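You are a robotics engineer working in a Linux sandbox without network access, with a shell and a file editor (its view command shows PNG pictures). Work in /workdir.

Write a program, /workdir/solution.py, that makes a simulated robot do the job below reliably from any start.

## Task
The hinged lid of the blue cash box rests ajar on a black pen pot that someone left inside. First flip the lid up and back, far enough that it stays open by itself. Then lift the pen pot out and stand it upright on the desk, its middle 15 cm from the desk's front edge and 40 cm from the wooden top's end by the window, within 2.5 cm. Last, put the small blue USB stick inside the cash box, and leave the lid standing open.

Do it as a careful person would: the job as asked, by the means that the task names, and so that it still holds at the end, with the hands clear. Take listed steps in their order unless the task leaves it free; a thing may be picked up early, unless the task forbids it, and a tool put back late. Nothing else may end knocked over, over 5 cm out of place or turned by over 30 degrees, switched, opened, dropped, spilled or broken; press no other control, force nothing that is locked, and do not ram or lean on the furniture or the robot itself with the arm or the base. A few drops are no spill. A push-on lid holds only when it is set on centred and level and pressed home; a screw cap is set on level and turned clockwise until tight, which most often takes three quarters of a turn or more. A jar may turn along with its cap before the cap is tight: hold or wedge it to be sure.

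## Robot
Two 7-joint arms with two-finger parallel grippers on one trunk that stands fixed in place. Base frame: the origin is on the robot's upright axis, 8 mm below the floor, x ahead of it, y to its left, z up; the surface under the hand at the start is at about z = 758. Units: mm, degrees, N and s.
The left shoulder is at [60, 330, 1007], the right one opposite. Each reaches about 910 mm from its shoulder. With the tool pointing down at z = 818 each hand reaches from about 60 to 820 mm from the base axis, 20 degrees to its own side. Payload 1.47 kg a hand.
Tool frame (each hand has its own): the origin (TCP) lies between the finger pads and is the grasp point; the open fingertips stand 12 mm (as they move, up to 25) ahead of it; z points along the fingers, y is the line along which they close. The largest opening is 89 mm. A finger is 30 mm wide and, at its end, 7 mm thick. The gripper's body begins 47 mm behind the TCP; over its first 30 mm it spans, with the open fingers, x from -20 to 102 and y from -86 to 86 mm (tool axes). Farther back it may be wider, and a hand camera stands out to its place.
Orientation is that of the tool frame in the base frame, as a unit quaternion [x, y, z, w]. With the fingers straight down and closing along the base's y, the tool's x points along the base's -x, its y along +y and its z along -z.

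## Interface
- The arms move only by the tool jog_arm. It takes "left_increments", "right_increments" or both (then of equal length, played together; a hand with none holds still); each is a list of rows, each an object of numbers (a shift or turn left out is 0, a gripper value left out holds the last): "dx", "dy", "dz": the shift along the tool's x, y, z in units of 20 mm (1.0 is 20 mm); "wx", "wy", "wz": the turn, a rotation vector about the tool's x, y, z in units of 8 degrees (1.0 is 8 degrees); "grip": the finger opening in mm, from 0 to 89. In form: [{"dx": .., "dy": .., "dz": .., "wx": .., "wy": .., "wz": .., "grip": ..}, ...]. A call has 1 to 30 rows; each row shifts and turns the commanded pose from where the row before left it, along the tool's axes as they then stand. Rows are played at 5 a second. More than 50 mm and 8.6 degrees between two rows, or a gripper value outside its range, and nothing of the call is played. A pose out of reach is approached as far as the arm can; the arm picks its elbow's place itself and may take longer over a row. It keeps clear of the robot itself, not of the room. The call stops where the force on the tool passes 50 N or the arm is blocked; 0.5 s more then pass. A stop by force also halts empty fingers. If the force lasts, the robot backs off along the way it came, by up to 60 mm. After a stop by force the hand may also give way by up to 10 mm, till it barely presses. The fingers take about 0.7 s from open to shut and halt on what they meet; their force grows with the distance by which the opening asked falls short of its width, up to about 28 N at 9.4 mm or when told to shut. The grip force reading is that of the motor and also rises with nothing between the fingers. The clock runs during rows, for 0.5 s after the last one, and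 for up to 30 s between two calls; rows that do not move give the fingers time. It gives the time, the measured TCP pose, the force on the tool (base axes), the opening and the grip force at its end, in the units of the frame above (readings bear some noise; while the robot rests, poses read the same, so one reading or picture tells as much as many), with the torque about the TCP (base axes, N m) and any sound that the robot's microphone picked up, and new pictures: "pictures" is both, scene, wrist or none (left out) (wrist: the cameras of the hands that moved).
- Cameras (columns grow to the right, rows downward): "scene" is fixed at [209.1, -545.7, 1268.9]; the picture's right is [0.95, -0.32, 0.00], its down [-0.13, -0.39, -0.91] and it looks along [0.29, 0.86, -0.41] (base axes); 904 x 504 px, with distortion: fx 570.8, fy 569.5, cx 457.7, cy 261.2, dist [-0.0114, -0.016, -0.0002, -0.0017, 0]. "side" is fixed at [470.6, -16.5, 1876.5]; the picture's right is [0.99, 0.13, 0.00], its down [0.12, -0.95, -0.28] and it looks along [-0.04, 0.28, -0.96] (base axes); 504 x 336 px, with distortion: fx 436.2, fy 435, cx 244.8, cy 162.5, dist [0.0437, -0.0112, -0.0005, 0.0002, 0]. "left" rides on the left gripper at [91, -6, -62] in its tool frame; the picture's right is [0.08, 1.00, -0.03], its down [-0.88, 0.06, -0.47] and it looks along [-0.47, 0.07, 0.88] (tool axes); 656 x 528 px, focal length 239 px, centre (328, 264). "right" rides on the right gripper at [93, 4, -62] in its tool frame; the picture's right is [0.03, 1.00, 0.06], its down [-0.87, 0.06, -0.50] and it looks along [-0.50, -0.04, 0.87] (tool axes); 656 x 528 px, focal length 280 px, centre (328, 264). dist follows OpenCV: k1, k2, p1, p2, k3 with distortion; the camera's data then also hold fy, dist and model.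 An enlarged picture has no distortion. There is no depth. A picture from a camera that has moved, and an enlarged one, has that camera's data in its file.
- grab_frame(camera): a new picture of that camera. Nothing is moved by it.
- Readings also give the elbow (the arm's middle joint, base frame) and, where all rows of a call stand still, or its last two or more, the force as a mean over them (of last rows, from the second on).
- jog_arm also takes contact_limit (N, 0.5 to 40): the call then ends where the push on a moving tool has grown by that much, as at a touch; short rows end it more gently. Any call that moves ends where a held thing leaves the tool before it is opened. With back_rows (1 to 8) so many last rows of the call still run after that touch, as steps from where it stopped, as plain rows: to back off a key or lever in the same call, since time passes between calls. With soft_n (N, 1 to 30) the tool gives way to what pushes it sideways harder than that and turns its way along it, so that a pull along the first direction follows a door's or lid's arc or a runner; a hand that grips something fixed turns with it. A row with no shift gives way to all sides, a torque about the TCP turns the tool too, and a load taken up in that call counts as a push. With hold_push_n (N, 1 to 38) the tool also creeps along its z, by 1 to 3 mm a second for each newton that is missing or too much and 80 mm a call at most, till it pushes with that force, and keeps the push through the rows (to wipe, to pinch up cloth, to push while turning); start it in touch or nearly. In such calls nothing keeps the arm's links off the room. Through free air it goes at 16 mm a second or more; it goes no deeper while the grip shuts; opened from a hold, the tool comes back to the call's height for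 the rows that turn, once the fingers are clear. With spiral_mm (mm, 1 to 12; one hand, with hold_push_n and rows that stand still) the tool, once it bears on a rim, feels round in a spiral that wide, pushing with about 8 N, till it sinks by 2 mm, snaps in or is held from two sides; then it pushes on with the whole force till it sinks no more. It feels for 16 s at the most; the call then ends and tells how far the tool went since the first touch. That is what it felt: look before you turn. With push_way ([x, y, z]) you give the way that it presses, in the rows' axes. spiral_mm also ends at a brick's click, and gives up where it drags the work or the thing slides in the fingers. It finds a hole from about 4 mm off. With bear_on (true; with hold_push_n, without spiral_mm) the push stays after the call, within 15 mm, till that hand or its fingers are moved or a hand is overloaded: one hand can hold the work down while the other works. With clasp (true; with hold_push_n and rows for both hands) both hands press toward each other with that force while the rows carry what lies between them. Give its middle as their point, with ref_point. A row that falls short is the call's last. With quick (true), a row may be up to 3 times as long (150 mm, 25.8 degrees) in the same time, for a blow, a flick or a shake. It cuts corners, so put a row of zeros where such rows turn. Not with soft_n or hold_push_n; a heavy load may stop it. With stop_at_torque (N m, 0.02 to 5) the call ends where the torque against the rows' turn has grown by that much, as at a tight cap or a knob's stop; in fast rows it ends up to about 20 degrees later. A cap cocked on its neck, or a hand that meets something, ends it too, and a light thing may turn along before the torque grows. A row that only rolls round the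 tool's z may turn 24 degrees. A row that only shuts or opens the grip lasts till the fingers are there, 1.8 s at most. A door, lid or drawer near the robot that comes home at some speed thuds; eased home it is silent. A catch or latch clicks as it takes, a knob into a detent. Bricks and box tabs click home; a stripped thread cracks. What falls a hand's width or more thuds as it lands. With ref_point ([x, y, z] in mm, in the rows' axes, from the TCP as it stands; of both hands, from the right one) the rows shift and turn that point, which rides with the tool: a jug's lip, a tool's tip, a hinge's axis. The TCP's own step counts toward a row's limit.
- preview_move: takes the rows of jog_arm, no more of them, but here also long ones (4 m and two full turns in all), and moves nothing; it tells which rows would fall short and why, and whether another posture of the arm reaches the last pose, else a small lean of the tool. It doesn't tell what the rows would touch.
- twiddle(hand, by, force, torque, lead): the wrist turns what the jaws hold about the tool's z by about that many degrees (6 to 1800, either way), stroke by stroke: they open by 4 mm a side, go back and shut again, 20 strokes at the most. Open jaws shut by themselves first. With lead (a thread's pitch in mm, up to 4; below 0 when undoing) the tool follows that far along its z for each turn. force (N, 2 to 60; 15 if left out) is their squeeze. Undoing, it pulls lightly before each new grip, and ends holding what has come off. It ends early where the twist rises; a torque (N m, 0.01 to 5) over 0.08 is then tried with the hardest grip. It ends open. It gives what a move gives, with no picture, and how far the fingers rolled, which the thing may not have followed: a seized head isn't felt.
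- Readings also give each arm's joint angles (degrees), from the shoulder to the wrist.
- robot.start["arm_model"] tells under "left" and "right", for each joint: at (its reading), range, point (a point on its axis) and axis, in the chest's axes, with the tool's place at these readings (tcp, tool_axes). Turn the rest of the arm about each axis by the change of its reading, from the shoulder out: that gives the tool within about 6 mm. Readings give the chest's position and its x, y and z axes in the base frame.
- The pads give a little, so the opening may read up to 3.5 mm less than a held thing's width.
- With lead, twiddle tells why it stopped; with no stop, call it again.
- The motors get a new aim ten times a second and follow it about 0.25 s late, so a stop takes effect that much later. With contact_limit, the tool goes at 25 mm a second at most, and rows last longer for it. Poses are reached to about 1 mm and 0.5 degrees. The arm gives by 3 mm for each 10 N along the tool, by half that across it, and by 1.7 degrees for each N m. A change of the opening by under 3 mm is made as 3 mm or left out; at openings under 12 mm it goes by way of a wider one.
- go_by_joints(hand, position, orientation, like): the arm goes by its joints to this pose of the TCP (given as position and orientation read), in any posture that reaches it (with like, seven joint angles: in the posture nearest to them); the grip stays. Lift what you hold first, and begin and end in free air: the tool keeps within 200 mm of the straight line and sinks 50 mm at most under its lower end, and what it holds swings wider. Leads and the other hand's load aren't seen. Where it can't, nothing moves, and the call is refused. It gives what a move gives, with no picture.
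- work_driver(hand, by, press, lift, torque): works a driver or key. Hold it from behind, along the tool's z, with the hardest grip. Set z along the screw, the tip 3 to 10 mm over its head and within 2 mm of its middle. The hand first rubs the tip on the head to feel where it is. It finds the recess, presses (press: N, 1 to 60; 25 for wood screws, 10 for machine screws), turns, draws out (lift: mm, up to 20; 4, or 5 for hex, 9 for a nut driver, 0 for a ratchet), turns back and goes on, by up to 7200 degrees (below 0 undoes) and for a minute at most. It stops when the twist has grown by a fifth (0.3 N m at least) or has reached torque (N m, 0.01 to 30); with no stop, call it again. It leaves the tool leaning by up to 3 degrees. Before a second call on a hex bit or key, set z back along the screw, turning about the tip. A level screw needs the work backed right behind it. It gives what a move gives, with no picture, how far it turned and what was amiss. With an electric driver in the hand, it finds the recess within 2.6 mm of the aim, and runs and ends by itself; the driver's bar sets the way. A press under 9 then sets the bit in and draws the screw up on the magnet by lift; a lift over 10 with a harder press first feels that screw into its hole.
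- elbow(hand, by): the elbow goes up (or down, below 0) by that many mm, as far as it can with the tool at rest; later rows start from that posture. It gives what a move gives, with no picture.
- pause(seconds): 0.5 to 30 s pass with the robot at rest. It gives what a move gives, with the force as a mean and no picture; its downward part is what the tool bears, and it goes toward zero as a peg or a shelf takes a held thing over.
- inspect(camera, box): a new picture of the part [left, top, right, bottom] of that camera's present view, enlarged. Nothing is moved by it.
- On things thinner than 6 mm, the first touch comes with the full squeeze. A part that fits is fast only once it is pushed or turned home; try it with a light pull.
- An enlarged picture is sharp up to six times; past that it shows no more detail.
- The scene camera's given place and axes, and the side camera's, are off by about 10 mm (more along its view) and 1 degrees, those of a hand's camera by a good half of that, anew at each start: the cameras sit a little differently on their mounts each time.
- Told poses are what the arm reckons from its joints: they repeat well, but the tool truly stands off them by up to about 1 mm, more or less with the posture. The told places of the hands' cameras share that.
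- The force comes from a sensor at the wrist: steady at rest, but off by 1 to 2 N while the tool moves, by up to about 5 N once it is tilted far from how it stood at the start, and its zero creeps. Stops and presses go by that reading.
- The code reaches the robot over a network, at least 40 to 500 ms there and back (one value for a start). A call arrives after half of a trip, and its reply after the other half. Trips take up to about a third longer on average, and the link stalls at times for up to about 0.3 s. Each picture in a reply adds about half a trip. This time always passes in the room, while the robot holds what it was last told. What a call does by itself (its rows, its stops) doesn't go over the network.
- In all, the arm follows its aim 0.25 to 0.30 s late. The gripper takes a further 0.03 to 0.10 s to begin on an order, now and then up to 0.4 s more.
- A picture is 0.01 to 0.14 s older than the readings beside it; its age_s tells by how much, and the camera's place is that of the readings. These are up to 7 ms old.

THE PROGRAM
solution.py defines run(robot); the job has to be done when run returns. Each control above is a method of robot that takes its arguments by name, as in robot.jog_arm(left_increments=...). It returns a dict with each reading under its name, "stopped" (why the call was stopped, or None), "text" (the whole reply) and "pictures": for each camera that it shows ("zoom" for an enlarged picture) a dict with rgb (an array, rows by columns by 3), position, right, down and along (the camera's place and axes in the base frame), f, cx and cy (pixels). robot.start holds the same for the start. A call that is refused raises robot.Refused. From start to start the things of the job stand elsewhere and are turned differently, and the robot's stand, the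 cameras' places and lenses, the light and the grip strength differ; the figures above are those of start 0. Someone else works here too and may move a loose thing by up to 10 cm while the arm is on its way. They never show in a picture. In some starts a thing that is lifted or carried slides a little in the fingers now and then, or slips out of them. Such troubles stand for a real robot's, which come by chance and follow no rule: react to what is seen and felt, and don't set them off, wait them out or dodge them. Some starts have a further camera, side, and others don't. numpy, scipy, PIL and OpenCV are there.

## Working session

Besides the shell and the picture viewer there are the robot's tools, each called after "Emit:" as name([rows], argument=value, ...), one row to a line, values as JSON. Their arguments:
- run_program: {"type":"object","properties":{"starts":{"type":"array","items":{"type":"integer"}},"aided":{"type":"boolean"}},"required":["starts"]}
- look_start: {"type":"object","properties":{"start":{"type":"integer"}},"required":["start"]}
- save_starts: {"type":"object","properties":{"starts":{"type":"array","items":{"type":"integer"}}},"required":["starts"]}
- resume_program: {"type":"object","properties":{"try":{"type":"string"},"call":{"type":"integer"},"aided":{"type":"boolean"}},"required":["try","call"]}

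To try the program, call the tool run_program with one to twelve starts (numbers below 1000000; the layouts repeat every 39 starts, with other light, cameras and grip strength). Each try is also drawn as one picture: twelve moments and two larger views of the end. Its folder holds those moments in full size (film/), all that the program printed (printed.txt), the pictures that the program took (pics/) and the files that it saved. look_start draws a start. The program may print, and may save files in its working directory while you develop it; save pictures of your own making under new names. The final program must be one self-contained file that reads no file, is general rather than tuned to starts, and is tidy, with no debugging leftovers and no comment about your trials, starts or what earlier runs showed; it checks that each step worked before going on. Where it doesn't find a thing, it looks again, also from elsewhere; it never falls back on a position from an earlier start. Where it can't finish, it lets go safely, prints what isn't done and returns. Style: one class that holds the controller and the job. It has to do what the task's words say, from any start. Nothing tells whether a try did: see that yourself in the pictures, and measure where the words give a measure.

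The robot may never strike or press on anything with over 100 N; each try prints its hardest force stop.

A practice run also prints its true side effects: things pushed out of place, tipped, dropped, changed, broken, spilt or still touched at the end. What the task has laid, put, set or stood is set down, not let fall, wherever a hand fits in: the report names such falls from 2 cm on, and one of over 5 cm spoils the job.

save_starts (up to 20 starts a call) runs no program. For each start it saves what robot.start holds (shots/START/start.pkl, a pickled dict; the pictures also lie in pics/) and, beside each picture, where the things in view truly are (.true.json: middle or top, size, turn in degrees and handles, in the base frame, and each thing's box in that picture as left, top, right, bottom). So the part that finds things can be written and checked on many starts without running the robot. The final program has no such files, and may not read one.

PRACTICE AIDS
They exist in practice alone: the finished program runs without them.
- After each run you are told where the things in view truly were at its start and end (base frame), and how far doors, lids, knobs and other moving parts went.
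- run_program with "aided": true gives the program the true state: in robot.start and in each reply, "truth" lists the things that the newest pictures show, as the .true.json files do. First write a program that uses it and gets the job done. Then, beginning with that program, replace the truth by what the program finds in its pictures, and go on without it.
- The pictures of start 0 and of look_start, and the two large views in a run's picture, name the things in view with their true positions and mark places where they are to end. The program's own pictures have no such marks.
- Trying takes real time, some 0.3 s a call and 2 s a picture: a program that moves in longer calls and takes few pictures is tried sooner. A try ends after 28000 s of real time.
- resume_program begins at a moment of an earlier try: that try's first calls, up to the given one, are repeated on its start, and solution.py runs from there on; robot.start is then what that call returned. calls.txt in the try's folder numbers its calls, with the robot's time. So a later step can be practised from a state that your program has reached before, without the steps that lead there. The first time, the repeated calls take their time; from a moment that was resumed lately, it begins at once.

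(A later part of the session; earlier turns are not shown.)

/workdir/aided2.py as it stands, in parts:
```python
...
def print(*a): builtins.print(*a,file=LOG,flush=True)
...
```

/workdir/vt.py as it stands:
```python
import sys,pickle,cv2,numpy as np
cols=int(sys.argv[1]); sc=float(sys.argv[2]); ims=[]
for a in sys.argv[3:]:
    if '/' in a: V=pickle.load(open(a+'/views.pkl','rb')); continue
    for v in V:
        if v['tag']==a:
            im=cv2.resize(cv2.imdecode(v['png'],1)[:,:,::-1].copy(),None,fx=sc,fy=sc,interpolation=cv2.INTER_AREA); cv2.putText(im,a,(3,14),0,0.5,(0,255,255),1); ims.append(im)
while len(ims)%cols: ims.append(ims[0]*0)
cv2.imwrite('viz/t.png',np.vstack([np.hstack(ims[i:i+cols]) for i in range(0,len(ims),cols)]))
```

Emit:
run_program(starts=[2,4,5,6,7,10,12,13,14,16,24,35], aided=true)

```text
start 2: the program ran to its end; ended at 126 s after 50 calls; force stops 0; side effects: none; picture: runs/005_start2/film.png
truly, at the start (base frame, mm): cash box lid middle [462.0, 40.0, 850.0], turned to 14.2 degrees (shut 0.0, open 105.0); pen pot middle [423.0, 42.0, 804.0], turned -94.0 degrees; left desk end top [584.0, 470.0, 752.0], turned -94.0 degrees; usb stick middle [357.0, -380.0, 757.0], turned 142.0 degrees; cash box top [457.0, 40.0, 756.0], turned -94.0 degrees; cash box key middle [351.0, 47.0, 785.0], turned to 0.0 degrees (shut 0.0, open 90.0); cash box middle [457.0, 40.0, 779.0], turned -94.0 degrees
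truly, at the end (base frame, mm): cash box lid middle [586.0, 31.0, 886.0], turned to 105.0 degrees (shut 0.0, open 105.0); pen pot middle [452.0, 334.0, 800.0], turned -98.0 degrees; left desk end top [584.0, 470.0, 752.0], turned -94.0 degrees; usb stick middle [441.0, 20.0, 761.0], turned -64.0 degrees; cash box top [457.0, 40.0, 756.0], turned -94.0 degrees; cash box key middle [351.0, 47.0, 785.0], turned to 0.0 degrees (shut 0.0, open 90.0); cash box middle [457.0, 40.0, 779.0], turned -94.0 degrees; invoice bottom sheet middle [650.0, -156.0, 752.0], its own corners [[544.0, -82.0, 752.0], [545.0, -230.0, 752.0], [755.0, -229.0, 752.0], [754.0, -81.0, 752.0]], 100% lying open; invoice top sheet middle [653.0, -152.0, 753.0], its own corners [[550.0, -76.0, 753.0], [546.0, -224.0, 753.0], [756.0, -228.0, 753.0], [760.0, -80.0, 753.0]], 100% lying open
truly, parts that move: cash box lid turns from 0 (shut) to 105 (open) degrees: 14.2 at the start, 14.2 to 105 on the way, 105 at the end; cash box key turns from 0 (shut) to 90 (open) degrees: 0 at the start, 0 to 0 on the way, 0 at the end; grey stapler release button slides from 0 (shut) to 3 (open) mm: -0 at the start, -0 to -0 on the way, -0 at the end; grey stapler lever turns from 0 (shut) to 10 (open) degrees: -0 at the start, -0 to -0 on the way, -0 at the end; grey stapler tray slides from 0 (shut) to 82 (open) mm: 0.2 at the start, 0.2 to 0.2 on the way, 0.2 at the end; drawer key turns from 0 (shut) to 90 (open) degrees: 0 at the start, 0 to 0 on the way, 0 at the end; top drawer slides from 0 (shut) to 350 (open) mm: 0 at the start, 0 to 0 on the way, 0 at the end; grey stapler magazine turns from 0 (shut) to 6 (open) degrees: 0 at the start, 0 to 0 on the way, 0 at the end
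usb lost u4 stopped in row 8 (right hand): the held thing left the tool; the commanded pose is now the measured one
{'name': 'usb stick', 'centre': [358.0, -313.0, 757.0], 'size': [59.0, 18.0, 9.0], 'yaw': 178.0, 'tilt': 0, 'foot_top_z': [752.0, 762.0]}

start 4: the program ran to its end; ended at 106 s after 43 calls; force stops 0; side effects: none; picture: runs/005_start4/film.png
truly, at the start (base frame, mm): cash box lid middle [491.0, 87.0, 859.0], turned to 19.4 degrees (shut 0.0, open 105.0); pen pot middle [442.0, 97.0, 812.0], turned -102.0 degrees; left desk end top [601.0, 527.0, 755.0], turned -91.0 degrees; usb stick middle [482.0, -338.0, 759.0], turned -136.0 degrees; cash box key middle [378.0, 110.0, 788.0], turned to 0.0 degrees (shut 0.0, open 90.0)
truly, at the end (base frame, mm): cash box lid middle [608.0, 62.0, 889.0], turned to 105.0 degrees (shut 0.0, open 105.0); pen pot middle [477.0, 383.0, 808.0], turned -101.0 degrees; left desk end top [601.0, 527.0, 755.0], turned -91.0 degrees; usb stick middle [464.0, 73.0, 763.0], turned -72.0 degrees; cash box top [481.0, 89.0, 759.0], turned -102.0 degrees; cash box key middle [378.0, 110.0, 788.0], turned to 0.0 degrees (shut 0.0, open 90.0); cash box middle [481.0, 89.0, 782.0], turned -102.0 degrees; invoice bottom sheet middle [700.0, -94.0, 755.0], its own corners [[591.0, -27.0, 755.0], [599.0, -174.0, 755.0], [809.0, -162.0, 755.0], [801.0, -15.0, 755.0]], 100% lying open; invoice top sheet middle [703.0, -91.0, 755.0], its own corners [[596.0, -20.0, 755.0], [600.0, -168.0, 756.0], [810.0, -161.0, 755.0], [806.0, -13.0, 756.0]], 100% lying open
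truly, parts that move: cash box lid turns from 0 (shut) to 105 (open) degrees: 19.4 at the start, 19.4 to 105 on the way, 105 at the end; cash box key turns from 0 (shut) to 90 (open) degrees: 0 at the start, 0 to 0 on the way, 0 at the end; grey stapler release button slides from 0 (shut) to 3 (open) mm: -0 at the start, -0 to -0 on the way, -0 at the end; grey stapler lever turns from 0 (shut) to 10 (open) degrees: -0 at the start, -0 to -0 on the way, -0 at the end; drawer key turns from 0 (shut) to 90 (open) degrees: 0 at the start, 0 to 0 on the way, 0 at the end; top drawer slides from 0 (shut) to 350 (open) mm: 0 at the start, 0 to 0 on the way, 0 at the end; grey stapler magazine turns from 0 (shut) to 6 (open) degrees: 0 at the start, 0 to 0 on the way, 0 at the end; grey stapler tray slides from 0 (shut) to 82 (open) mm: 0.2 at the start, 0.2 to 0.2 on the way, 0.2 at the end

start 5: the program ran to its end; ended at 134 s after 56 calls; force stops 0; side effects: none; picture: runs/005_start5/film.png
truly, at the start (base frame, mm): cash box lid middle [387.0, 62.0, 855.0], turned to 17.9 degrees (shut 0.0, open 105.0); pen pot middle [345.0, 60.0, 808.0], turned -87.0 degrees; left desk end top [451.0, 506.0, 753.0], turned -86.0 degrees; usb stick middle [377.0, -105.0, 757.0], turned 5.0 degrees; cash box top [378.0, 62.0, 757.0], turned -87.0 degrees; cash box key middle [273.0, 56.0, 786.0], turned to 0.0 degrees (shut 0.0, open 90.0); cash box middle [378.0, 62.0, 779.0], turned -87.0 degrees
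truly, at the end (base frame, mm): cash box lid middle [508.0, 70.0, 887.0], turned to 105.0 degrees (shut 0.0, open 105.0); pen pot middle [340.0, 352.0, 804.0], turned -87.0 degrees; left desk end top [451.0, 506.0, 753.0], turned -86.0 degrees; usb stick middle [377.0, -102.0, 757.0], turned 5.0 degrees; cash box top [378.0, 62.0, 757.0], turned -87.0 degrees; cash box key middle [273.0, 56.0, 786.0], turned to 0.0 degrees (shut 0.0, open 90.0); cash box middle [378.0, 62.0, 779.0], turned -87.0 degrees; invoice bottom sheet middle [601.0, -105.0, 753.0], its own corners [[486.0, -46.0, 753.0], [507.0, -193.0, 753.0], [715.0, -164.0, 753.0], [694.0, -17.0, 753.0]], 100% lying open; invoice top sheet middle [604.0, -101.0, 753.0], its own corners [[491.0, -39.0, 753.0], [508.0, -186.0, 753.0], [716.0, -162.0, 753.0], [699.0, -15.0, 753.0]], 100% lying open; order form top sheet middle [610.0, -291.0, 753.0], its own corners [[506.0, -216.0, 753.0], [505.0, -364.0, 753.0], [715.0, -366.0, 753.0], [716.0, -218.0, 753.0]], 100% lying open; order form bottom sheet middle [608.0, -295.0, 753.0], its own corners [[501.0, -223.0, 753.0], [504.0, -371.0, 753.0], [714.0, -367.0, 753.0], [711.0, -219.0, 753.0]], 100% lying open
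truly, parts that move: cash box lid turns from 0 (shut) to 105 (open) degrees: 17.9 at the start, 17.9 to 105 on the way, 105 at the end; cash box key turns from 0 (shut) to 90 (open) degrees: 0 at the start, 0 to 0 on the way, 0 at the end; grey stapler lever turns from 0 (shut) to 10 (open) degrees: -0 at the start, -0 to -0 on the way, -0 at the end; grey stapler magazine turns from 0 (shut) to 6 (open) degrees: 0 at the start, 0 to 0 on the way, 0 at the end; grey stapler tray slides from 0 (shut) to 82 (open) mm: 0.2 at the start, 0.2 to 0.2 on the way, 0.2 at the end; grey stapler release button slides from 0 (shut) to 3 (open) mm: -0 at the start, -0 to -0 on the way, -0 at the end; drawer key turns from 0 (shut) to 90 (open) degrees: 0 at the start, 0 to 0 on the way, 0 at the end; top drawer slides from 0 (shut) to 350 (open) mm: 0 at the start, 0 to 0 on the way, 0 at the end
usb lost u3 stopped in row 3 (right hand): the held thing left the tool; the commanded pose is now the measured one
{'name': 'usb stick', 'centre': [377.0, -104.0, 757.0], 'size': [57.0, 18.0, 9.0], 'yaw': 5.0, 'tilt': 0, 'foot_top_z': [753.0, 762.0]}
usb lost u3 None
{'name': 'usb stick', 'centre': [377.0, -103.0, 757.0], 'size': [57.0, 18.0, 9.0], 'yaw': 5.0, 'tilt': 0, 'foot_top_z': [753.0, 762.0]}
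usb lost u3 None
{'name': 'usb stick', 'centre': [377.0, -102.0, 757.0], 'size': [57.0, 18.0, 9.0], 'yaw': 5.0, 'tilt': 0, 'foot_top_z': [753.0, 762.0]}
usb lost u3 None
{'name': 'usb stick', 'centre': [377.0, -102.0, 757.0], 'size': [57.0, 18.0, 9.0], 'yaw': 5.0, 'tilt': 0, 'foot_top_z': [753.0, 762.0]}

start 6: the program ran to its end; ended at 161 s after 77 calls; force stops 1, the hardest at 58 N; side effects: usb tipped; cash box was pushed out of place; usb was dropped, not set down; pen pot was dragged, not carried; usb stick was let fall 16 cm into its place; picture: runs/005_start6/film.png
truly, at the start (base frame, mm): cash box lid middle [388.0, 133.0, 837.0], turned to 13.3 degrees (shut 0.0, open 105.0); pen pot middle [352.0, 127.0, 792.0], turned -80.0 degrees; left desk end top [452.0, 578.0, 741.0], turned -86.0 degrees; usb stick middle [415.0, -218.0, 745.0], turned -150.0 degrees; cash box key middle [279.0, 113.0, 774.0], turned to 0.0 degrees (shut 0.0, open 90.0); cash box middle [383.0, 132.0, 767.0], turned -79.0 degrees
truly, at the end (base frame, mm): cash box lid middle [392.0, 267.0, 837.0], turned to 13.0 degrees (shut 0.0, open 105.0); pen pot middle [354.0, 265.0, 792.0], turned -88.0 degrees; left desk end top [452.0, 578.0, 741.0], turned -86.0 degrees; usb stick middle [368.0, 117.0, 745.0], turned -41.0 degrees; cash box top [387.0, 267.0, 745.0], turned -87.0 degrees; cash box key middle [282.0, 261.0, 774.0], turned to 0.0 degrees (shut 0.0, open 90.0); cash box middle [387.0, 267.0, 767.0], turned -87.0 degrees; invoice bottom sheet middle [612.0, -31.0, 741.0], its own corners [[496.0, 26.0, 741.0], [519.0, -120.0, 741.0], [727.0, -88.0, 741.0], [704.0, 59.0, 741.0]], 100% lying open; invoice top sheet middle [614.0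, -27.0, 741.0], its own corners [[501.0, 33.0, 741.0], [520.0, -114.0, 742.0], [728.0, -86.0, 741.0], [709.0, 60.0, 742.0]], 100% lying open
truly, parts that move: cash box lid turns from 0 (shut) to 105 (open) degrees: 13.3 at the start, 12.7 to 13.3 on the way, 13 at the end; cash box key turns from 0 (shut) to 90 (open) degrees: 0 at the start, 0 to 0 on the way, 0 at the end; grey stapler lever turns from 0 (shut) to 10 (open) degrees: -0 at the start, -0 to -0 on the way, -0 at the end; grey stapler release button slides from 0 (shut) to 3 (open) mm: -0 at the start, -0 to -0 on the way, -0 at the end; drawer key turns from 0 (shut) to 90 (open) degrees: 0 at the start, 0 to 0 on the way, 0 at the end; grey stapler magazine turns from 0 (shut) to 6 (open) degrees: 0 at the start, 0 to 0 on the way, 0 at the end; grey stapler tray slides from 0 (shut) to 82 (open) mm: 0.2 at the start, 0.2 to 0.2 on the way, 0.2 at the end
pot lost p5 None
{'name': 'pen pot', 'centre': [351.0, 127.0, 792.0], 'size': [82.0, 82.0, 93.0], 'yaw': -81.0, 'tilt': 0, 'foot_top_z': [745.0, 838.0]}
pot lost p5 None
{'name': 'pen pot', 'centre': [350.0, 126.0, 792.0], 'size': [82.0, 82.0, 93.0], 'yaw': -81.0, 'tilt': 0, 'foot_top_z': [745.0, 839.0]}
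pot lost p5 None
{'name': 'pen pot', 'centre': [349.0, 126.0, 792.0], 'size': [82.0, 82.0, 93.0], 'yaw': -80.0, 'tilt': 0, 'foot_top_z': [745.0, 839.0]}
pot lost p5 None
{'name': 'pen pot', 'centre': [349.0, 126.0, 792.0], 'size': [82.0, 82.0, 93.0], 'yaw': -80.0, 'tilt': 0, 'foot_top_z': [745.0, 839.0]}
usb moved C [ 415. -218.  745.] [319.0, -199.0, 745.0]
usb lost u4b stopped in row 4 (right hand): the force on the tool passed its limit at 58 N (the readings are from after the stop); the commanded pose is now the measured one
{'name': 'usb stick', 'centre': [377.0, 116.0, 936.0], 'size': [61.0, 19.0, 8.0], 'yaw': -48.0, 'tilt': 28, 'foot_top_z': [917.0, 955.0]}
usb moved A [377. 116. 936.] [243.0, 89.0, 745.0]

start 7: the program ran to its end; ended at 128 s after 47 calls; force stops 0; side effects: none; picture: runs/005_start7/film.png
truly, at the start (base frame, mm): cash box lid middle [497.0, -101.0, 857.0], turned to 19.0 degrees (shut 0.0, open 105.0); pen pot middle [453.0, -97.0, 808.0], turned -96.0 degrees; left desk end top [630.0, 328.0, 753.0], turned -96.0 degrees; usb stick middle [386.0, -514.0, 757.0], turned 19.0 degrees; cash box top [487.0, -100.0, 757.0], turned -95.0 degrees; cash box key middle [382.0, -91.0, 786.0], turned to 0.0 degrees (shut 0.0, open 90.0); cash box middle [487.0, -100.0, 779.0], turned -95.0 degrees
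truly, at the end (base frame, mm): cash box lid middle [616.0, -111.0, 887.0], turned to 105.0 degrees (shut 0.0, open 105.0); pen pot middle [493.0, 196.0, 804.0], turned -96.0 degrees; left desk end top [630.0, 328.0, 753.0], turned -96.0 degrees; usb stick middle [473.0, -119.0, 761.0], turned 115.0 degrees; cash box top [487.0, -100.0, 757.0], turned -95.0 degrees; cash box key middle [382.0, -91.0, 786.0], turned to 0.0 degrees (shut 0.0, open 90.0); cash box middle [487.0, -100.0, 779.0], turned -95.0 degrees; invoice bottom sheet middle [676.0, -300.0, 753.0], its own corners [[573.0, -223.0, 753.0], [569.0, -371.0, 753.0], [779.0, -377.0, 753.0], [783.0, -229.0, 753.0]], 100% lying open; invoice top sheet middle [680.0, -296.0, 753.0], its own corners [[579.0, -217.0, 753.0], [571.0, -364.0, 753.0], [780.0, -376.0, 753.0], [788.0, -228.0, 753.0]], 100% lying open
truly, parts that move: cash box lid turns from 0 (shut) to 105 (open) degrees: 19 at the start, 19 to 105 on the way, 105 at the end; cash box key turns from 0 (shut) to 90 (open) degrees: 0 at the start, 0 to 0 on the way, 0 at the end; grey stapler lever turns from 0 (shut) to 10 (open) degrees: -0 at the start, -0 to -0 on the way, -0 at the end; grey stapler tray slides from 0 (shut) to 82 (open) mm: 0.2 at the start, 0.2 to 0.2 on the way, 0.2 at the end; grey stapler magazine turns from 0 (shut) to 6 (open) degrees: 0 at the start, 0 to 0 on the way, 0 at the end; grey stapler release button slides from 0 (shut) to 3 (open) mm: -0 at the start, -0 to -0 on the way, -0 at the end; drawer key turns from 0 (shut) to 90 (open) degrees: 0 at the start, 0 to 0 on the way, 0 at the end
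usb moved C [ 386. -514.  757.] [386.0, -450.0, 757.0]

start 10: the program ran to its end; ended at 104 s after 43 calls; force stops 0; side effects: none; picture: runs/005_start10/film.png
truly, at the start (base frame, mm): cash box lid middle [508.0, 30.0, 845.0], turned to 18.2 degrees (shut 0.0, open 105.0); pen pot middle [465.0, 27.0, 797.0], turned -85.0 degrees; left desk end top [632.0, 477.0, 742.0], turned -93.0 degrees; usb stick middle [475.0, -363.0, 747.0], turned -62.0 degrees; cash box top [499.0, 30.0, 746.0], turned -85.0 degrees; cash box key middle [394.0, 21.0, 775.0], turned to 0.0 degrees (shut 0.0, open 90.0); cash box middle [499.0, 30.0, 769.0], turned -85.0 degrees
truly, at the end (base frame, mm): cash box lid middle [628.0, 40.0, 876.0], turned to 105.0 degrees (shut 0.0, open 105.0); pen pot middle [503.0, 337.0, 793.0], turned -85.0 degrees; left desk end top [632.0, 477.0, 742.0], turned -93.0 degrees; usb stick middle [487.0, 8.0, 751.0], turned -55.0 degrees; cash box top [498.0, 29.0, 746.0], turned -85.0 degrees; cash box key middle [393.0, 21.0, 775.0], turned to 0.0 degrees (shut 0.0, open 90.0); cash box middle [498.0, 29.0, 769.0], turned -85.0 degrees; invoice bottom sheet middle [708.0, -147.0, 742.0], its own corners [[602.0, -75.0, 742.0], [605.0, -223.0, 742.0], [815.0, -219.0, 742.0], [812.0, -71.0, 742.0]], 100% lying open; invoice top sheet middle [712.0, -143.0, 743.0], its own corners [[607.0, -69.0, 743.0], [606.0, -217.0, 743.0], [816.0, -218.0, 743.0], [817.0, -70.0, 743.0]], 100% lying open
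truly, parts that move: cash box lid turns from 0 (shut) to 105 (open) degrees: 18.2 at the start, 18.2 to 105 on the way, 105 at the end; cash box key turns from 0 (shut) to 90 (open) degrees: 0 at the start, 0 to 0 on the way, 0 at the end; grey stapler lever turns from 0 (shut) to 10 (open) degrees: -0 at the start, -0 to -0 on the way, -0 at the end; grey stapler magazine turns from 0 (shut) to 6 (open) degrees: 0 at the start, 0 to 0 on the way, 0 at the end; grey stapler release button slides from 0 (shut) to 3 (open) mm: -0 at the start, -0 to -0 on the way, -0 at the end; drawer key turns from 0 (shut) to 90 (open) degrees: 0 at the start, 0 to 0 on the way, 0 at the end; top drawer slides from 0 (shut) to 350 (open) mm: 0 at the start, 0 to 0 on the way, 0 at the end

start 12: the program ran to its end; ended at 97 s after 43 calls; force stops 0; side effects: none; picture: runs/005_start12/film.png
truly, at the start (base frame, mm): cash box lid middle [463.0, -61.0, 850.0], turned to 12.4 degrees (shut 0.0, open 105.0); pen pot middle [425.0, -52.0, 806.0], turned -103.0 degrees; left desk end top [613.0, 372.0, 755.0], turned -96.0 degrees; usb stick middle [416.0, -301.0, 760.0], turned -109.0 degrees; cash box key middle [357.0, -33.0, 788.0], turned to 0.0 degrees (shut 0.0, open 90.0); cash box middle [458.0, -60.0, 782.0], turned -105.0 degrees
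truly, at the end (base frame, mm): cash box lid middle [584.0, -93.0, 889.0], turned to 105.0 degrees (shut 0.0, open 105.0); pen pot middle [476.0, 240.0, 802.0], turned -104.0 degrees; left desk end top [613.0, 372.0, 755.0], turned -96.0 degrees; usb stick middle [441.0, -76.0, 764.0], turned -75.0 degrees; cash box top [458.0, -60.0, 759.0], turned -105.0 degrees; cash box key middle [357.0, -33.0, 788.0], turned to 0.0 degrees (shut 0.0, open 90.0); cash box middle [458.0, -60.0, 782.0], turned -105.0 degrees; invoice bottom sheet middle [664.0, -255.0, 756.0], its own corners [[560.0, -179.0, 756.0], [558.0, -327.0, 756.0], [768.0, -331.0, 756.0], [770.0, -183.0, 756.0]], 100% lying open; invoice top sheet middle [667.0, -251.0, 756.0], its own corners [[566.0, -172.0, 756.0], [559.0, -320.0, 756.0], [769.0, -330.0, 756.0], [776.0, -182.0, 756.0]], 100% lying open
truly, parts that move: cash box lid turns from 0 (shut) to 105 (open) degrees: 12.4 at the start, 12.4 to 105 on the way, 105 at the end; cash box key turns from 0 (shut) to 90 (open) degrees: 0 at the start, 0 to 0 on the way, 0 at the end; grey stapler lever turns from 0 (shut) to 10 (open) degrees: -0 at the start, -0 to -0 on the way, -0 at the end; grey stapler magazine turns from 0 (shut) to 6 (open) degrees: 0 at the start, 0 to 0 on the way, 0 at the end; grey stapler tray slides from 0 (shut) to 82 (open) mm: 0.2 at the start, 0.2 to 0.2 on the way, 0.2 at the end; grey stapler release button slides from 0 (shut) to 3 (open) mm: -0 at the start, -0 to -0 on the way, -0 at the end; top drawer slides from 0 (shut) to 350 (open) mm: 0 at the start, 0 to 0 on the way, 0 at the end; drawer key turns from 0 (shut) to 90 (open) degrees: 0 at the start, 0 to 0 on the way, 0 at the end

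start 13: the program ran to its end; ended at 93 s after 43 calls; force stops 0; side effects: none; picture: runs/005_start13/film.png
truly, at the start (base frame, mm): cash box lid middle [447.0, -76.0, 841.0], turned to 14.1 degrees (shut 0.0, open 105.0); pen pot middle [408.0, -71.0, 795.0], turned -97.0 degrees; left desk end top [566.0, 352.0, 743.0], turned -93.0 degrees; usb stick middle [291.0, -457.0, 748.0], turned -90.0 degrees; cash box key middle [336.0, -64.0, 776.0], turned to 0.0 degrees (shut 0.0, open 90.0); cash box middle [441.0, -75.0, 770.0], turned -96.0 degrees; invoice bottom sheet middle [645.0, -272.0, 743.0], its own corners [[538.0, -201.0, 743.0], [542.0, -349.0, 743.0], [752.0, -343.0, 743.0], [748.0, -195.0, 743.0]], 100% lying open; invoice top sheet middle [648.0, -268.0, 744.0], its own corners [[543.0, -194.0, 744.0], [543.0, -342.0, 744.0], [753.0, -342.0, 744.0], [753.0, -194.0, 744.0]], 100% lying open
truly, at the end (base frame, mm): cash box lid middle [570.0, -89.0, 877.0], turned to 105.0 degrees (shut 0.0, open 105.0); pen pot middle [435.0, 212.0, 791.0], turned -95.0 degrees; left desk end top [566.0, 352.0, 743.0], turned -93.0 degrees; usb stick middle [425.0, -93.0, 752.0], turned -65.0 degrees; cash box top [441.0, -75.0, 747.0], turned -96.0 degrees; cash box key middle [336.0, -64.0, 776.0], turned to 0.0 degrees (shut 0.0, open 90.0); cash box middle [441.0, -75.0, 770.0], turned -96.0 degrees; invoice bottom sheet middle [645.0, -272.0, 743.0], its own corners [[538.0, -201.0, 743.0], [542.0, -349.0, 743.0], [752.0, -343.0, 743.0], [748.0, -195.0, 743.0]], 100% lying open; invoice top sheet middle [648.0, -268.0, 744.0], its own corners [[543.0, -194.0, 744.0], [543.0, -342.0, 744.0], [753.0, -342.0, 744.0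], [753.0, -194.0, 744.0]], 100% lying open
truly, parts that move: cash box lid turns from 0 (shut) to 105 (open) degrees: 14.1 at the start, 14.1 to 105 on the way, 105 at the end; cash box key turns from 0 (shut) to 90 (open) degrees: 0 at the start, 0 to 0 on the way, 0 at the end; grey stapler release button slides from 0 (shut) to 3 (open) mm: -0 at the start, -0 to -0 on the way, -0 at the end; grey stapler lever turns from 0 (shut) to 10 (open) degrees: -0 at the start, -0 to -0 on the way, -0 at the end; drawer key turns from 0 (shut) to 90 (open) degrees: 0 at the start, 0 to 0 on the way, 0 at the end; top drawer slides from 0 (shut) to 350 (open) mm: 0 at the start, 0 to 0 on the way, 0 at the end; grey stapler magazine turns from 0 (shut) to 6 (open) degrees: 0 at the start, 0 to 0 on the way, 0 at the end; grey stapler tray slides from 0 (shut) to 82 (open) mm: 0.2 at the start, 0.2 to 0.2 on the way, 0.2 at the end

start 14: the program ran to its end; ended at 98 s after 43 calls; force stops 0; side effects: none; picture: runs/005_start14/film.png
truly, at the start (base frame, mm): cash box lid middle [385.0, -83.0, 844.0], turned to 15.8 degrees (shut 0.0, open 105.0); pen pot middle [346.0, -81.0, 797.0], turned -94.0 degrees; left desk end top [486.0, 360.0, 744.0], turned -91.0 degrees; usb stick middle [397.0, -380.0, 749.0], turned -168.0 degrees; cash box top [377.0, -83.0, 748.0], turned -94.0 degrees; cash box key middle [272.0, -76.0, 777.0], turned to 0.0 degrees (shut 0.0, open 90.0); cash box middle [377.0, -83.0, 771.0], turned -94.0 degrees; invoice bottom sheet middle [583.0, -261.0, 744.0], its own corners [[474.0, -193.0, 744.0], [482.0, -341.0, 744.0], [692.0, -330.0, 744.0], [684.0, -182.0, 744.0]], 100% lying open; invoice top sheet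 middle [586.0, -258.0, 745.0], its own corners [[479.0, -187.0, 745.0], [483.0, -334.0, 745.0], [693.0, -329.0, 745.0], [689.0, -181.0, 745.0]], 100% lying open; order form top sheet middle [577.0, -447.0, 745.0], its own corners [[479.0, -364.0, 745.0], [465.0, -511.0, 745.0], [674.0, -531.0, 745.0], [688.0, -384.0, 745.0]], 100% lying open; order form bottom sheet middle [573.0, -451.0, 744.0], its own corners [[474.0, -370.0, 744.0], [464.0, -518.0, 744.0], [673.0, -532.0, 744.0], [683.0, -385.0, 744.0]], 100% lying open
truly, at the end (base frame, mm): cash box lid middle [507.0, -91.0, 878.0], turned to 105.0 degrees (shut 0.0, open 105.0); pen pot middle [361.0, 215.0, 793.0], turned -93.0 degrees; left desk end top [486.0, 360.0, 744.0], turned -91.0 degrees; usb stick middle [362.0, -102.0, 753.0], turned -64.0 degrees; cash box top [378.0, -83.0, 748.0], turned -94.0 degrees; cash box key middle [272.0, -76.0, 777.0], turned to 0.0 degrees (shut 0.0, open 90.0); cash box middle [378.0, -83.0, 771.0], turned -94.0 degrees; invoice bottom sheet middle [583.0, -261.0, 744.0], its own corners [[474.0, -193.0, 744.0], [482.0, -341.0, 744.0], [692.0, -330.0, 744.0], [684.0, -182.0, 744.0]], 100% lying open; invoice top sheet middle [586.0, -258.0, 745.0], its own corners [[479.0, -187.0, 745.0], [483.0, -334.0, 745.0], [693.0, -329.0, 745.0], [689.0, -181.0, 745.0]], 100% lying open
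truly, parts that move: cash box lid turns from 0 (shut) to 105 (open) degrees: 15.8 at the start, 15.8 to 105 on the way, 105 at the end; cash box key turns from 0 (shut) to 90 (open) degrees: 0 at the start, 0 to 0 on the way, 0 at the end; grey stapler lever turns from 0 (shut) to 10 (open) degrees: -0 at the start, -0 to -0 on the way, -0 at the end; grey stapler tray slides from 0 (shut) to 82 (open) mm: 0.2 at the start, 0.2 to 0.2 on the way, 0.2 at the end; grey stapler magazine turns from 0 (shut) to 6 (open) degrees: 0 at the start, 0 to 0 on the way, 0 at the end; grey stapler release button slides from 0 (shut) to 3 (open) mm: -0 at the start, -0 to -0 on the way, -0 at the end; drawer key turns from 0 (shut) to 90 (open) degrees: 0 at the start, 0 to 0 on the way, 0 at the end; top drawer slides from 0 (shut) to 350 (open) mm: 0 at the start, 0 to 0 on the way, 0 at the end

start 16: the program ran to its end; ended at 102 s after 43 calls; force stops 0; side effects: none; picture: runs/005_start16/film.png
truly, at the start (base frame, mm): cash box lid middle [511.0, 41.0, 841.0], turned to 12.7 degrees (shut 0.0, open 105.0); pen pot middle [471.0, 41.0, 797.0], turned -89.0 degrees; left desk end top [596.0, 488.0, 746.0], turned -89.0 degrees; usb stick middle [462.0, -191.0, 750.0], turned 166.0 degrees; cash box top [506.0, 41.0, 750.0], turned -89.0 degrees; cash box key middle [401.0, 40.0, 779.0], turned to 0.0 degrees (shut 0.0, open 90.0); cash box middle [506.0, 41.0, 772.0], turned -89.0 degrees
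truly, at the end (base frame, mm): cash box lid middle [636.0, 43.0, 880.0], turned to 105.0 degrees (shut 0.0, open 105.0); pen pot middle [476.0, 340.0, 793.0], turned -92.0 degrees; left desk end top [596.0, 488.0, 746.0], turned -89.0 degrees; usb stick middle [492.0, 21.0, 754.0], turned -60.0 degrees; cash box top [506.0, 41.0, 750.0], turned -89.0 degrees; cash box key middle [401.0, 40.0, 779.0], turned to 0.0 degrees (shut 0.0, open 90.0); cash box middle [506.0, 41.0, 773.0], turned -89.0 degrees; invoice bottom sheet middle [714.0, -129.0, 746.0], its own corners [[603.0, -65.0, 746.0], [616.0, -212.0, 746.0], [825.0, -194.0, 746.0], [812.0, -46.0, 746.0]], 100% lying open; invoice top sheet middle [717.0, -125.0, 746.0], its own corners [[608.0, -58.0, 746.0], [617.0, -206.0, 747.0], [826.0, -193.0, 746.0], [817.0, -45.0, 747.0]], 100% lying open
truly, parts that move: cash box lid turns from 0 (shut) to 105 (open) degrees: 12.7 at the start, 12.7 to 105 on the way, 105 at the end; cash box key turns from 0 (shut) to 90 (open) degrees: 0 at the start, 0 to 0 on the way, 0 at the end; grey stapler release button slides from 0 (shut) to 3 (open) mm: -0 at the start, -0 to -0 on the way, -0 at the end; grey stapler lever turns from 0 (shut) to 10 (open) degrees: -0 at the start, -0 to -0 on the way, -0 at the end; drawer key turns from 0 (shut) to 90 (open) degrees: 0 at the start, 0 to 0 on the way, 0 at the end; top drawer slides from 0 (shut) to 350 (open) mm: 0 at the start, 0 to 0 on the way, 0 at the end

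start 24: the program ran to its end; ended at 127 s after 54 calls; force stops 0; side effects: none; picture: runs/005_start24/film.png
truly, at the start (base frame, mm): cash box lid middle [421.0, -41.0, 860.0], turned to 16.5 degrees (shut 0.0, open 105.0); pen pot middle [383.0, -42.0, 812.0], turned -87.0 degrees; left desk end top [529.0, 399.0, 759.0], turned -91.0 degrees; usb stick middle [333.0, -491.0, 764.0], turned 108.0 degrees; cash box top [414.0, -41.0, 763.0], turned -88.0 degrees; cash box key middle [309.0, -45.0, 792.0], turned to 0.0 degrees (shut 0.0, open 90.0); cash box middle [414.0, -41.0, 786.0], turned -88.0 degrees
truly, at the end (base frame, mm): cash box lid middle [544.0, -37.0, 893.0], turned to 105.0 degrees (shut 0.0, open 105.0); pen pot middle [404.0, 254.0, 808.0], turned -88.0 degrees; left desk end top [529.0, 399.0, 759.0], turned -91.0 degrees; usb stick middle [400.0, -60.0, 768.0], turned 123.0 degrees; cash box top [414.0, -41.0, 763.0], turned -88.0 degrees; cash box key middle [309.0, -44.0, 792.0], turned to 0.0 degrees (shut 0.0, open 90.0); cash box middle [414.0, -41.0, 786.0], turned -88.0 degrees; invoice bottom sheet middle [633.0, -222.0, 760.0], its own corners [[523.0, -155.0, 760.0], [533.0, -302.0, 760.0], [742.0, -289.0, 760.0], [733.0, -141.0, 760.0]], 100% lying open; invoice top sheet middle [636.0, -218.0, 760.0], its own corners [[528.0, -148.0, 760.0], [534.0, -296.0, 760.0], [744.0, -288.0, 760.0], [738.0, -140.0, 760.0]], 100% lying open
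truly, parts that move: cash box lid turns from 0 (shut) to 105 (open) degrees: 16.5 at the start, 16.5 to 105 on the way, 105 at the end; cash box key turns from 0 (shut) to 90 (open) degrees: 0 at the start, 0 to 0 on the way, 0 at the end; grey stapler lever turns from 0 (shut) to 10 (open) degrees: -0 at the start, -0 to -0 on the way, -0 at the end; grey stapler release button slides from 0 (shut) to 3 (open) mm: -0 at the start, -0 to -0 on the way, -0 at the end; drawer key turns from 0 (shut) to 90 (open) degrees: 0 at the start, 0 to 0 on the way, 0 at the end; top drawer slides from 0 (shut) to 350 (open) mm: 0 at the start, 0 to 0 on the way, 0 at the end; grey stapler magazine turns from 0 (shut) to 6 (open) degrees: 0 at the start, 0 to 0 on the way, 0 at the end; grey stapler tray slides from 0 (shut) to 82 (open) mm: 0.2 at the start, 0.2 to 0.2 on the way, 0.2 at the end
usb moved C [ 333. -491.  764.] [277.0, -498.0, 764.0]
usb lost u4 stopped in row 11 (right hand): the held thing left the tool; the commanded pose is now the measured one
{'name': 'usb stick', 'centre': [322.0, -338.0, 764.0], 'size': [54.0, 17.0, 9.0], 'yaw': 103.0, 'tilt': 0, 'foot_top_z': [759.0, 769.0]}

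start 35: the program ran to its end; ended at 113 s after 43 calls; force stops 0; side effects: none; picture: runs/005_start35/film.png
truly, at the start (base frame, mm): cash box lid middle [412.0, 46.0, 847.0], turned to 19.2 degrees (shut 0.0, open 105.0); pen pot middle [370.0, 49.0, 798.0], turned -94.0 degrees; left desk end top [539.0, 489.0, 743.0], turned -95.0 degrees; usb stick middle [224.0, -211.0, 747.0], turned -38.0 degrees; cash box key middle [297.0, 54.0, 776.0], turned to 0.0 degrees (shut 0.0, open 90.0); cash box middle [402.0, 47.0, 770.0], turned -94.0 degrees
truly, at the end (base frame, mm): cash box lid middle [532.0, 37.0, 877.0], turned to 105.0 degrees (shut 0.0, open 105.0); pen pot middle [405.0, 354.0, 794.0], turned -94.0 degrees; left desk end top [539.0, 489.0, 743.0], turned -95.0 degrees; usb stick middle [386.0, 29.0, 751.0], turned 116.0 degrees; cash box top [402.0, 47.0, 747.0], turned -94.0 degrees; cash box key middle [297.0, 54.0, 776.0], turned to 0.0 degrees (shut 0.0, open 90.0); cash box middle [402.0, 47.0, 770.0], turned -94.0 degrees; invoice bottom sheet middle [592.0, -138.0, 743.0], its own corners [[488.0, -62.0, 743.0], [486.0, -210.0, 743.0], [696.0, -214.0, 743.0], [698.0, -66.0, 743.0]], 100% lying open; invoice top sheet middle [595.0, -134.0, 744.0], its own corners [[494.0, -56.0, 744.0], [487.0, -204.0, 744.0], [697.0, -213.0, 744.0], [703.0, -65.0, 744.0]], 100% lying open
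truly, parts that move: cash box lid turns from 0 (shut) to 105 (open) degrees: 19.2 at the start, 19.2 to 105 on the way, 105 at the end; cash box key turns from 0 (shut) to 90 (open) degrees: 0 at the start, 0 to 0 on the way, 0 at the end; grey stapler lever turns from 0 (shut) to 10 (open) degrees: -0 at the start, -0 to -0 on the way, -0 at the end; grey stapler tray slides from 0 (shut) to 82 (open) mm: 0.2 at the start, 0.2 to 0.2 on the way, 0.2 at the end; grey stapler magazine turns from 0 (shut) to 6 (open) degrees: 0 at the start, 0 to 0 on the way, 0 at the end; drawer key turns from 0 (shut) to 90 (open) degrees: 0 at the start, 0 to 0 on the way, 0 at the end; top drawer slides from 0 (shut) to 350 (open) mm: 0 at the start, 0 to 0 on the way, 0 at the end
```

```bash
cd /workdir; f(){ sed 's/ None \[\]//; s/  */ /g' | cut -c1-215; }; sed -n 11,15p runs/005_start6/log.txt | f; echo; grep -n -B2 -A1 '^grip' runs/005_start5/log.txt | head -9 | f; grep -h '^grip' runs/005_start{2,4,7,10,12,13}/log.txt | tr '\n' ';'; grep -h -o "\[('.*" runs/005_*/log.txt | cut -c1-150 | sed 's/[0-9]//g' | sort | uniq -c; python3 - <<'E'
import re,glob,numpy as np
for h in('left','right'):
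    E=[];J=[];err=[]
    for f in glob.glob('runs/005_*/log.txt'):
        for l in open(f):
            if l.startswith(h+' t'):
                E.append(eval(re.search(r' E (\[.*?\])',l)[1])); J.append(eval(re.search(r' J (\[.*?\])',l)[1]))
                m=re.search(r'err \[(.*?)\] (\S+)',l); e=np.linalg.norm([float(x) for x in m[1].split()])
                if (e>4 or float(m[2])>1.5) and 'stopped' not in l: print(f[5:17],re.sub(' +',' ',l)[:170])
    print(h,np.min(E,0),np.max(E,0),np.min(J,0),np.max(J,0))
E
python3 vt.py 4 0.55 runs/005_start6 pre in runs/005_start5 u2 u2b p1 p2 p3 runs/005_start2 u2b u3 u4 u5
```

```text
left t 26.7 at [253.2 172. 940.4] err [-0.3 -0.2 -0.6] 0.6 F [-0.4, 0.4, 0.0] w 88.9 J [57.0, -62.0, -4.5, 169.8, -23.3, 61.6, -106.0] E [-64.0, 529.0, 1191.1]
left t 32.1 at [252.6 189. 886.1] err [-0.2 0.1 0.9] 0.6 F [-0.4, 0.2, -0.1] w 60.1 J [112.4, -55.3, -28.1, 179.8, -71.0, 92.3, 46.0] E [165.1, 518.9, 1212.0]
left t 33.7 at [270.9 191.8 872.7] err [-30.2 -6.3 22. ] 0.1 F [-0.6, 0.3, -0.1] w 60.1 J [110.9, -55.3, -36.7, 181.1, -80.9, 91.3, 46.4] E [166.9, 522.0, 1208.2]
left t 35.1 at [270.9 191.8 872.8] err [-107. -20.8 -78.8] 22.5 F [-0.6, 0.2, -0.2] w 42.1 J [110.9, -55.3, -36.6, 181.1, -80.9, 91.3, 46.5] E [167.0, 521.0, 1208.1]
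left t 40.7 at [502.5 237. 967. ] err [ 0.1 0.9 -0.5] 0.2 F [-0.4, 0.2, -0.1] w 33.8 J [113.6, -72.1, -66.2, 122.9, -70.9, 96.2, -17.8] E [213.1, 560.0, 1116.8]

23-left t 56.5 at [306.9 57.6 890.5] err [ 0.3 -0. 0.5] 0.0 F [0.1, -0.4, 0.3] w 35.9 J [106.0, -24.4, -56.5, 143.6, -25.5, 53.3, -18.6] E [128.0, 409.1, 1286.1]
24-left t 59.0 at [306.4 58.2 848. ] err [-0.2 0.6 0. ] 0.1 F [0.0, -0.4, 0.4] w 35.9 J [109.3, -17.3, -62.2, 147.0, -22.5, 43.4, -21.6] E [124.7, 375.1, 1294.0]
25:grip 6.8 27.8 [0.1, -0.3, 0.7]
26-left t 62.1 at [306.4 58.3 918. ] err [0. 0.1 0. ] 0.0 F [0.1, -0.2, -0.9] w 6.8 J [104.0, -27.3, -52.6, 141.1, -25.2, 58.9, -18.2] E [126.0, 422.9, 1282.0]
--
37-right t 81.5 at [ 376.1 -104.8 846.7] err [-0.9 0.2 -0.3] 0.2 F [-0.1, 0.3, -0.4] w 45.2 J [29.0, -4.2, 6.4, 143.5, 0.9, 40.8, 29.8] E [84.1, -309.9, 1303.1]
38-right t 85.1 at [ 377.5 -104.5 784.7] err [0.5 0.5 4.7] 0.2 F [-0.7, -0.5, 1.3] w 44.8 J [28.7, 5.4, 6.5, 145.7, -1.0, 28.9, 31.0] E [127.0, -286.9, 1294.0] stopped in row 2 (right hand): the force on the tool ch
39:grip 0.0 21.7 [-0.2, -0.2, 3.1]
40-right t 87.8 at [ 377.3 -105.3 824.4] err [ 0.3 -0.3 -38.6] 0.3 F [-0.5, 0.0, 0.3] w 0.0 J [28.5, -1.2, 6.8, 144.8, 0.5, 36.2, 29.8] E [98.1, -303.1, 1301.0] stopped in row 3 (right hand): the held thing left the
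grip 6.8 28.2 [0.7, 0.1, 0.0];grip 18.5 28.6 [0.0, 0.1, -0.2];grip 18.5 28.4 [-0.2, -0.3, 0.2];grip 6.8 27.6 [2.4, -0.9, 0.0];grip 17.5 27.7 [-0.1, -0.3, 0.0];grip 7.0 27.9 [2.6, -0.7, 0.0];grip 17.9 28.4 [0.3, -0.3, -0.2];grip 7.2 28.1 [2.6, 0.3, -0.3];grip 18.8 28.3 [-0.5, 0.3, 0.0];grip 6.7 27.9 [1.8, -0.3, 0.2];grip 18.8 27.8 [-0.6, 0.1, 0.1];grip 7.3 28.3 [1.2, -0.1, 0.5];grip 17.6 28.0 [-0.1, 0.0, 0.6];      1 [('heard', 'thud'), ('stops so far', ', the hardest at  N')]
      2 [('heard', 'thud')]
     11 [('stops so far', ', the hardest at  N')]
005_start4/l left t 32.6 at [339.5 188.7 958.4] err [-48.3 -1. 42. ] 11.7 F [0.3, -0.8, 0.1] w 60.0 J [65.1, -85.0, -40.5, 181.2, -85.4, 57.0, -31.1] E [-30.0, 605.9, 1072.1] None []

005_start6/l left t 33.7 at [270.9 191.8 872.7] err [-30.2 -6.3 22. ] 0.1 F [-0.6, 0.3, -0.1] w 60.1 J [110.9, -55.3, -36.7, 181.1, -80.9, 91.3, 46.4] E [166.9, 522.0, 1208.2] None []
005_start6/l left t 35.1 at [270.9 191.8 872.8] err [-107. -20.8 -78.8] 22.5 F [-0.6, 0.2, -0.2] w 42.1 J [110.9, -55.3, -36.6, 181.1, -80.9, 91.3, 46.5] E [167.0, 521.0, 1208.1] None
005_start6/l left t 52.5 at [316.4 120. 879.2] err [2.7 0.4 6.2] 0.7 F [3.3, 4.4, 13.2] w 36.7 J [117.7, -65.1, -69.0, 147.1, -60.0, 79.8, 8.0] E [222.9, 535.1, 1146.9] None []

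005_start6/l left t 53.9 at [319.4 120.1 876.4] err [5.7 0.5 6.4] 1.0 F [8.6, 13.0, 26.5] w 39.2 J [117.8, -64.6, -69.5, 147.0, -60.5, 79.4, 7.8] E [222.7, 534.1, 1149.1] None []

005_start6/l left t 57.8 at [319.7 120.9 939.2] err [-0.2 1.1 -7.2] 0.2 F [-0.4, 0.3, -0.3] w 0.0 J [117.4, -64.0, -60.4, 140.9, -51.5, 86.7, 4.6] E [216.0, 533.0, 1159.1] None []

005_start6/l left t 64.7 at [316.8 118.7 878.3] err [ 5.1 -0.9 5.3] 0.7 F [7.5, 3.8, 10.3] w 37.1 J [117.7, -64.6, -69.1, 147.2, -60.0, 79.2, 7.4] E [223.0, 534.9, 1149.7] None []

005_start6/l left t 66.0 at [315.5 118.6 877.5] err [ 3.8 -1. 7.5] 1.4 F [10.4, 3.5, 24.8] w 38.5 J [117.4, -64.3, -68.9, 147.8, -60.4, 78.6, 8.1] E [220.8, 535.1, 1151.0] None []

005_start6/l left t 70.3 at [314.9 119.6 943. ] err [-0.9 1.4 -5.7] 0.4 F [-0.2, -0.1, -0.1] w 0.0 J [117.5, -63.8, -59.5, 141.0, -50.6, 87.1, 5.5] E [215.9, 532.0, 1160.0] None []

005_start6/l left t 77.2 at [315.2 118.8 878.4] err [4.5 0.2 4.4] 1.1 F [5.8, 3.2, 8.2] w 37.4 J [117.5, -64.1, -68.9, 147.4, -59.7, 78.9, 8.0] E [220.9, 534.1, 1152.1] None []

005_start6/l left t 78.0 at [314.4 118.6 877.9] err [3.7 0. 6.9] 0.9 F [8.3, 9.5, 22.7] w 38.9 J [117.5, -63.9, -68.9, 147.5, -59.6, 78.7, 8.0] E [221.0, 533.0, 1153.0] None []

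005_start6/l left t 82.1 at [313.1 119.6 943. ] err [-1.7 0.9 -5.8] 0.3 F [-0.4, -0.3, 0.0] w 0.0 J [117.4, -64.0, -59.3, 141.2, -50.5, 87.0, 5.7] E [215.9, 531.7, 1160.1] None []

005_start6/l left t 89.4 at [312.8 118.1 878.8] err [ 3.1 -0.5 4.8] 0.3 F [2.6, 3.4, 10.8] w 37.1 J [117.6, -64.0, -68.8, 147.3, -59.0, 78.8, 7.5] E [221.0, 532.9, 1153.1] None []

005_start6/l left t 90.8 at [313.7 118.1 876.7] err [ 4. -0.5 5.7] 1.2 F [9.0, 7.7, 22.5] w 39.6 J [117.5, -63.5, -68.9, 147.8, -59.7, 78.2, 8.1] E [220.0, 531.9, 1155.0] None []

005_start6/l left t 95.9 at [313.8 118.9 938.5] err [-1.6 0.7 -8. ] 0.3 F [-0.3, -0.1, 0.1] w 0.0 J [117.0, -63.5, -59.9, 141.7, -50.7, 85.9, 5.0] E [214.1, 531.9, 1160.9] None []

left [-204.    96.1  945.9] [ 280.   611.1 1305. ] [-120.3 -111.2  -93.    61.5 -135.3  -28.1 -163. ] [142.   67.9 150.2 181.2  25.3 150.   56.4]
005_start6/l right t 155.6 at [377. 112.8 802. ] err [ 4.5 3. 19. ] 3.5 F [-6.1, -13.2, 30.6] w 19.1 J [43.6, 25.3, 11.3, 114.0, -7.2, 37.9, -71.4] E [177.0, -204.1, 1249.9] None [('s
right [-191.1 -605.1 1065.2] [ 345.  -157.9 1304.1] [ 1.000e-01 -7.790e+01 -1.236e+02  6.830e+01 -8.110e+01  2.170e+01
 -1.458e+02] [157.3  33.9  34.  176.5  33.  105.7 118.6]
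```

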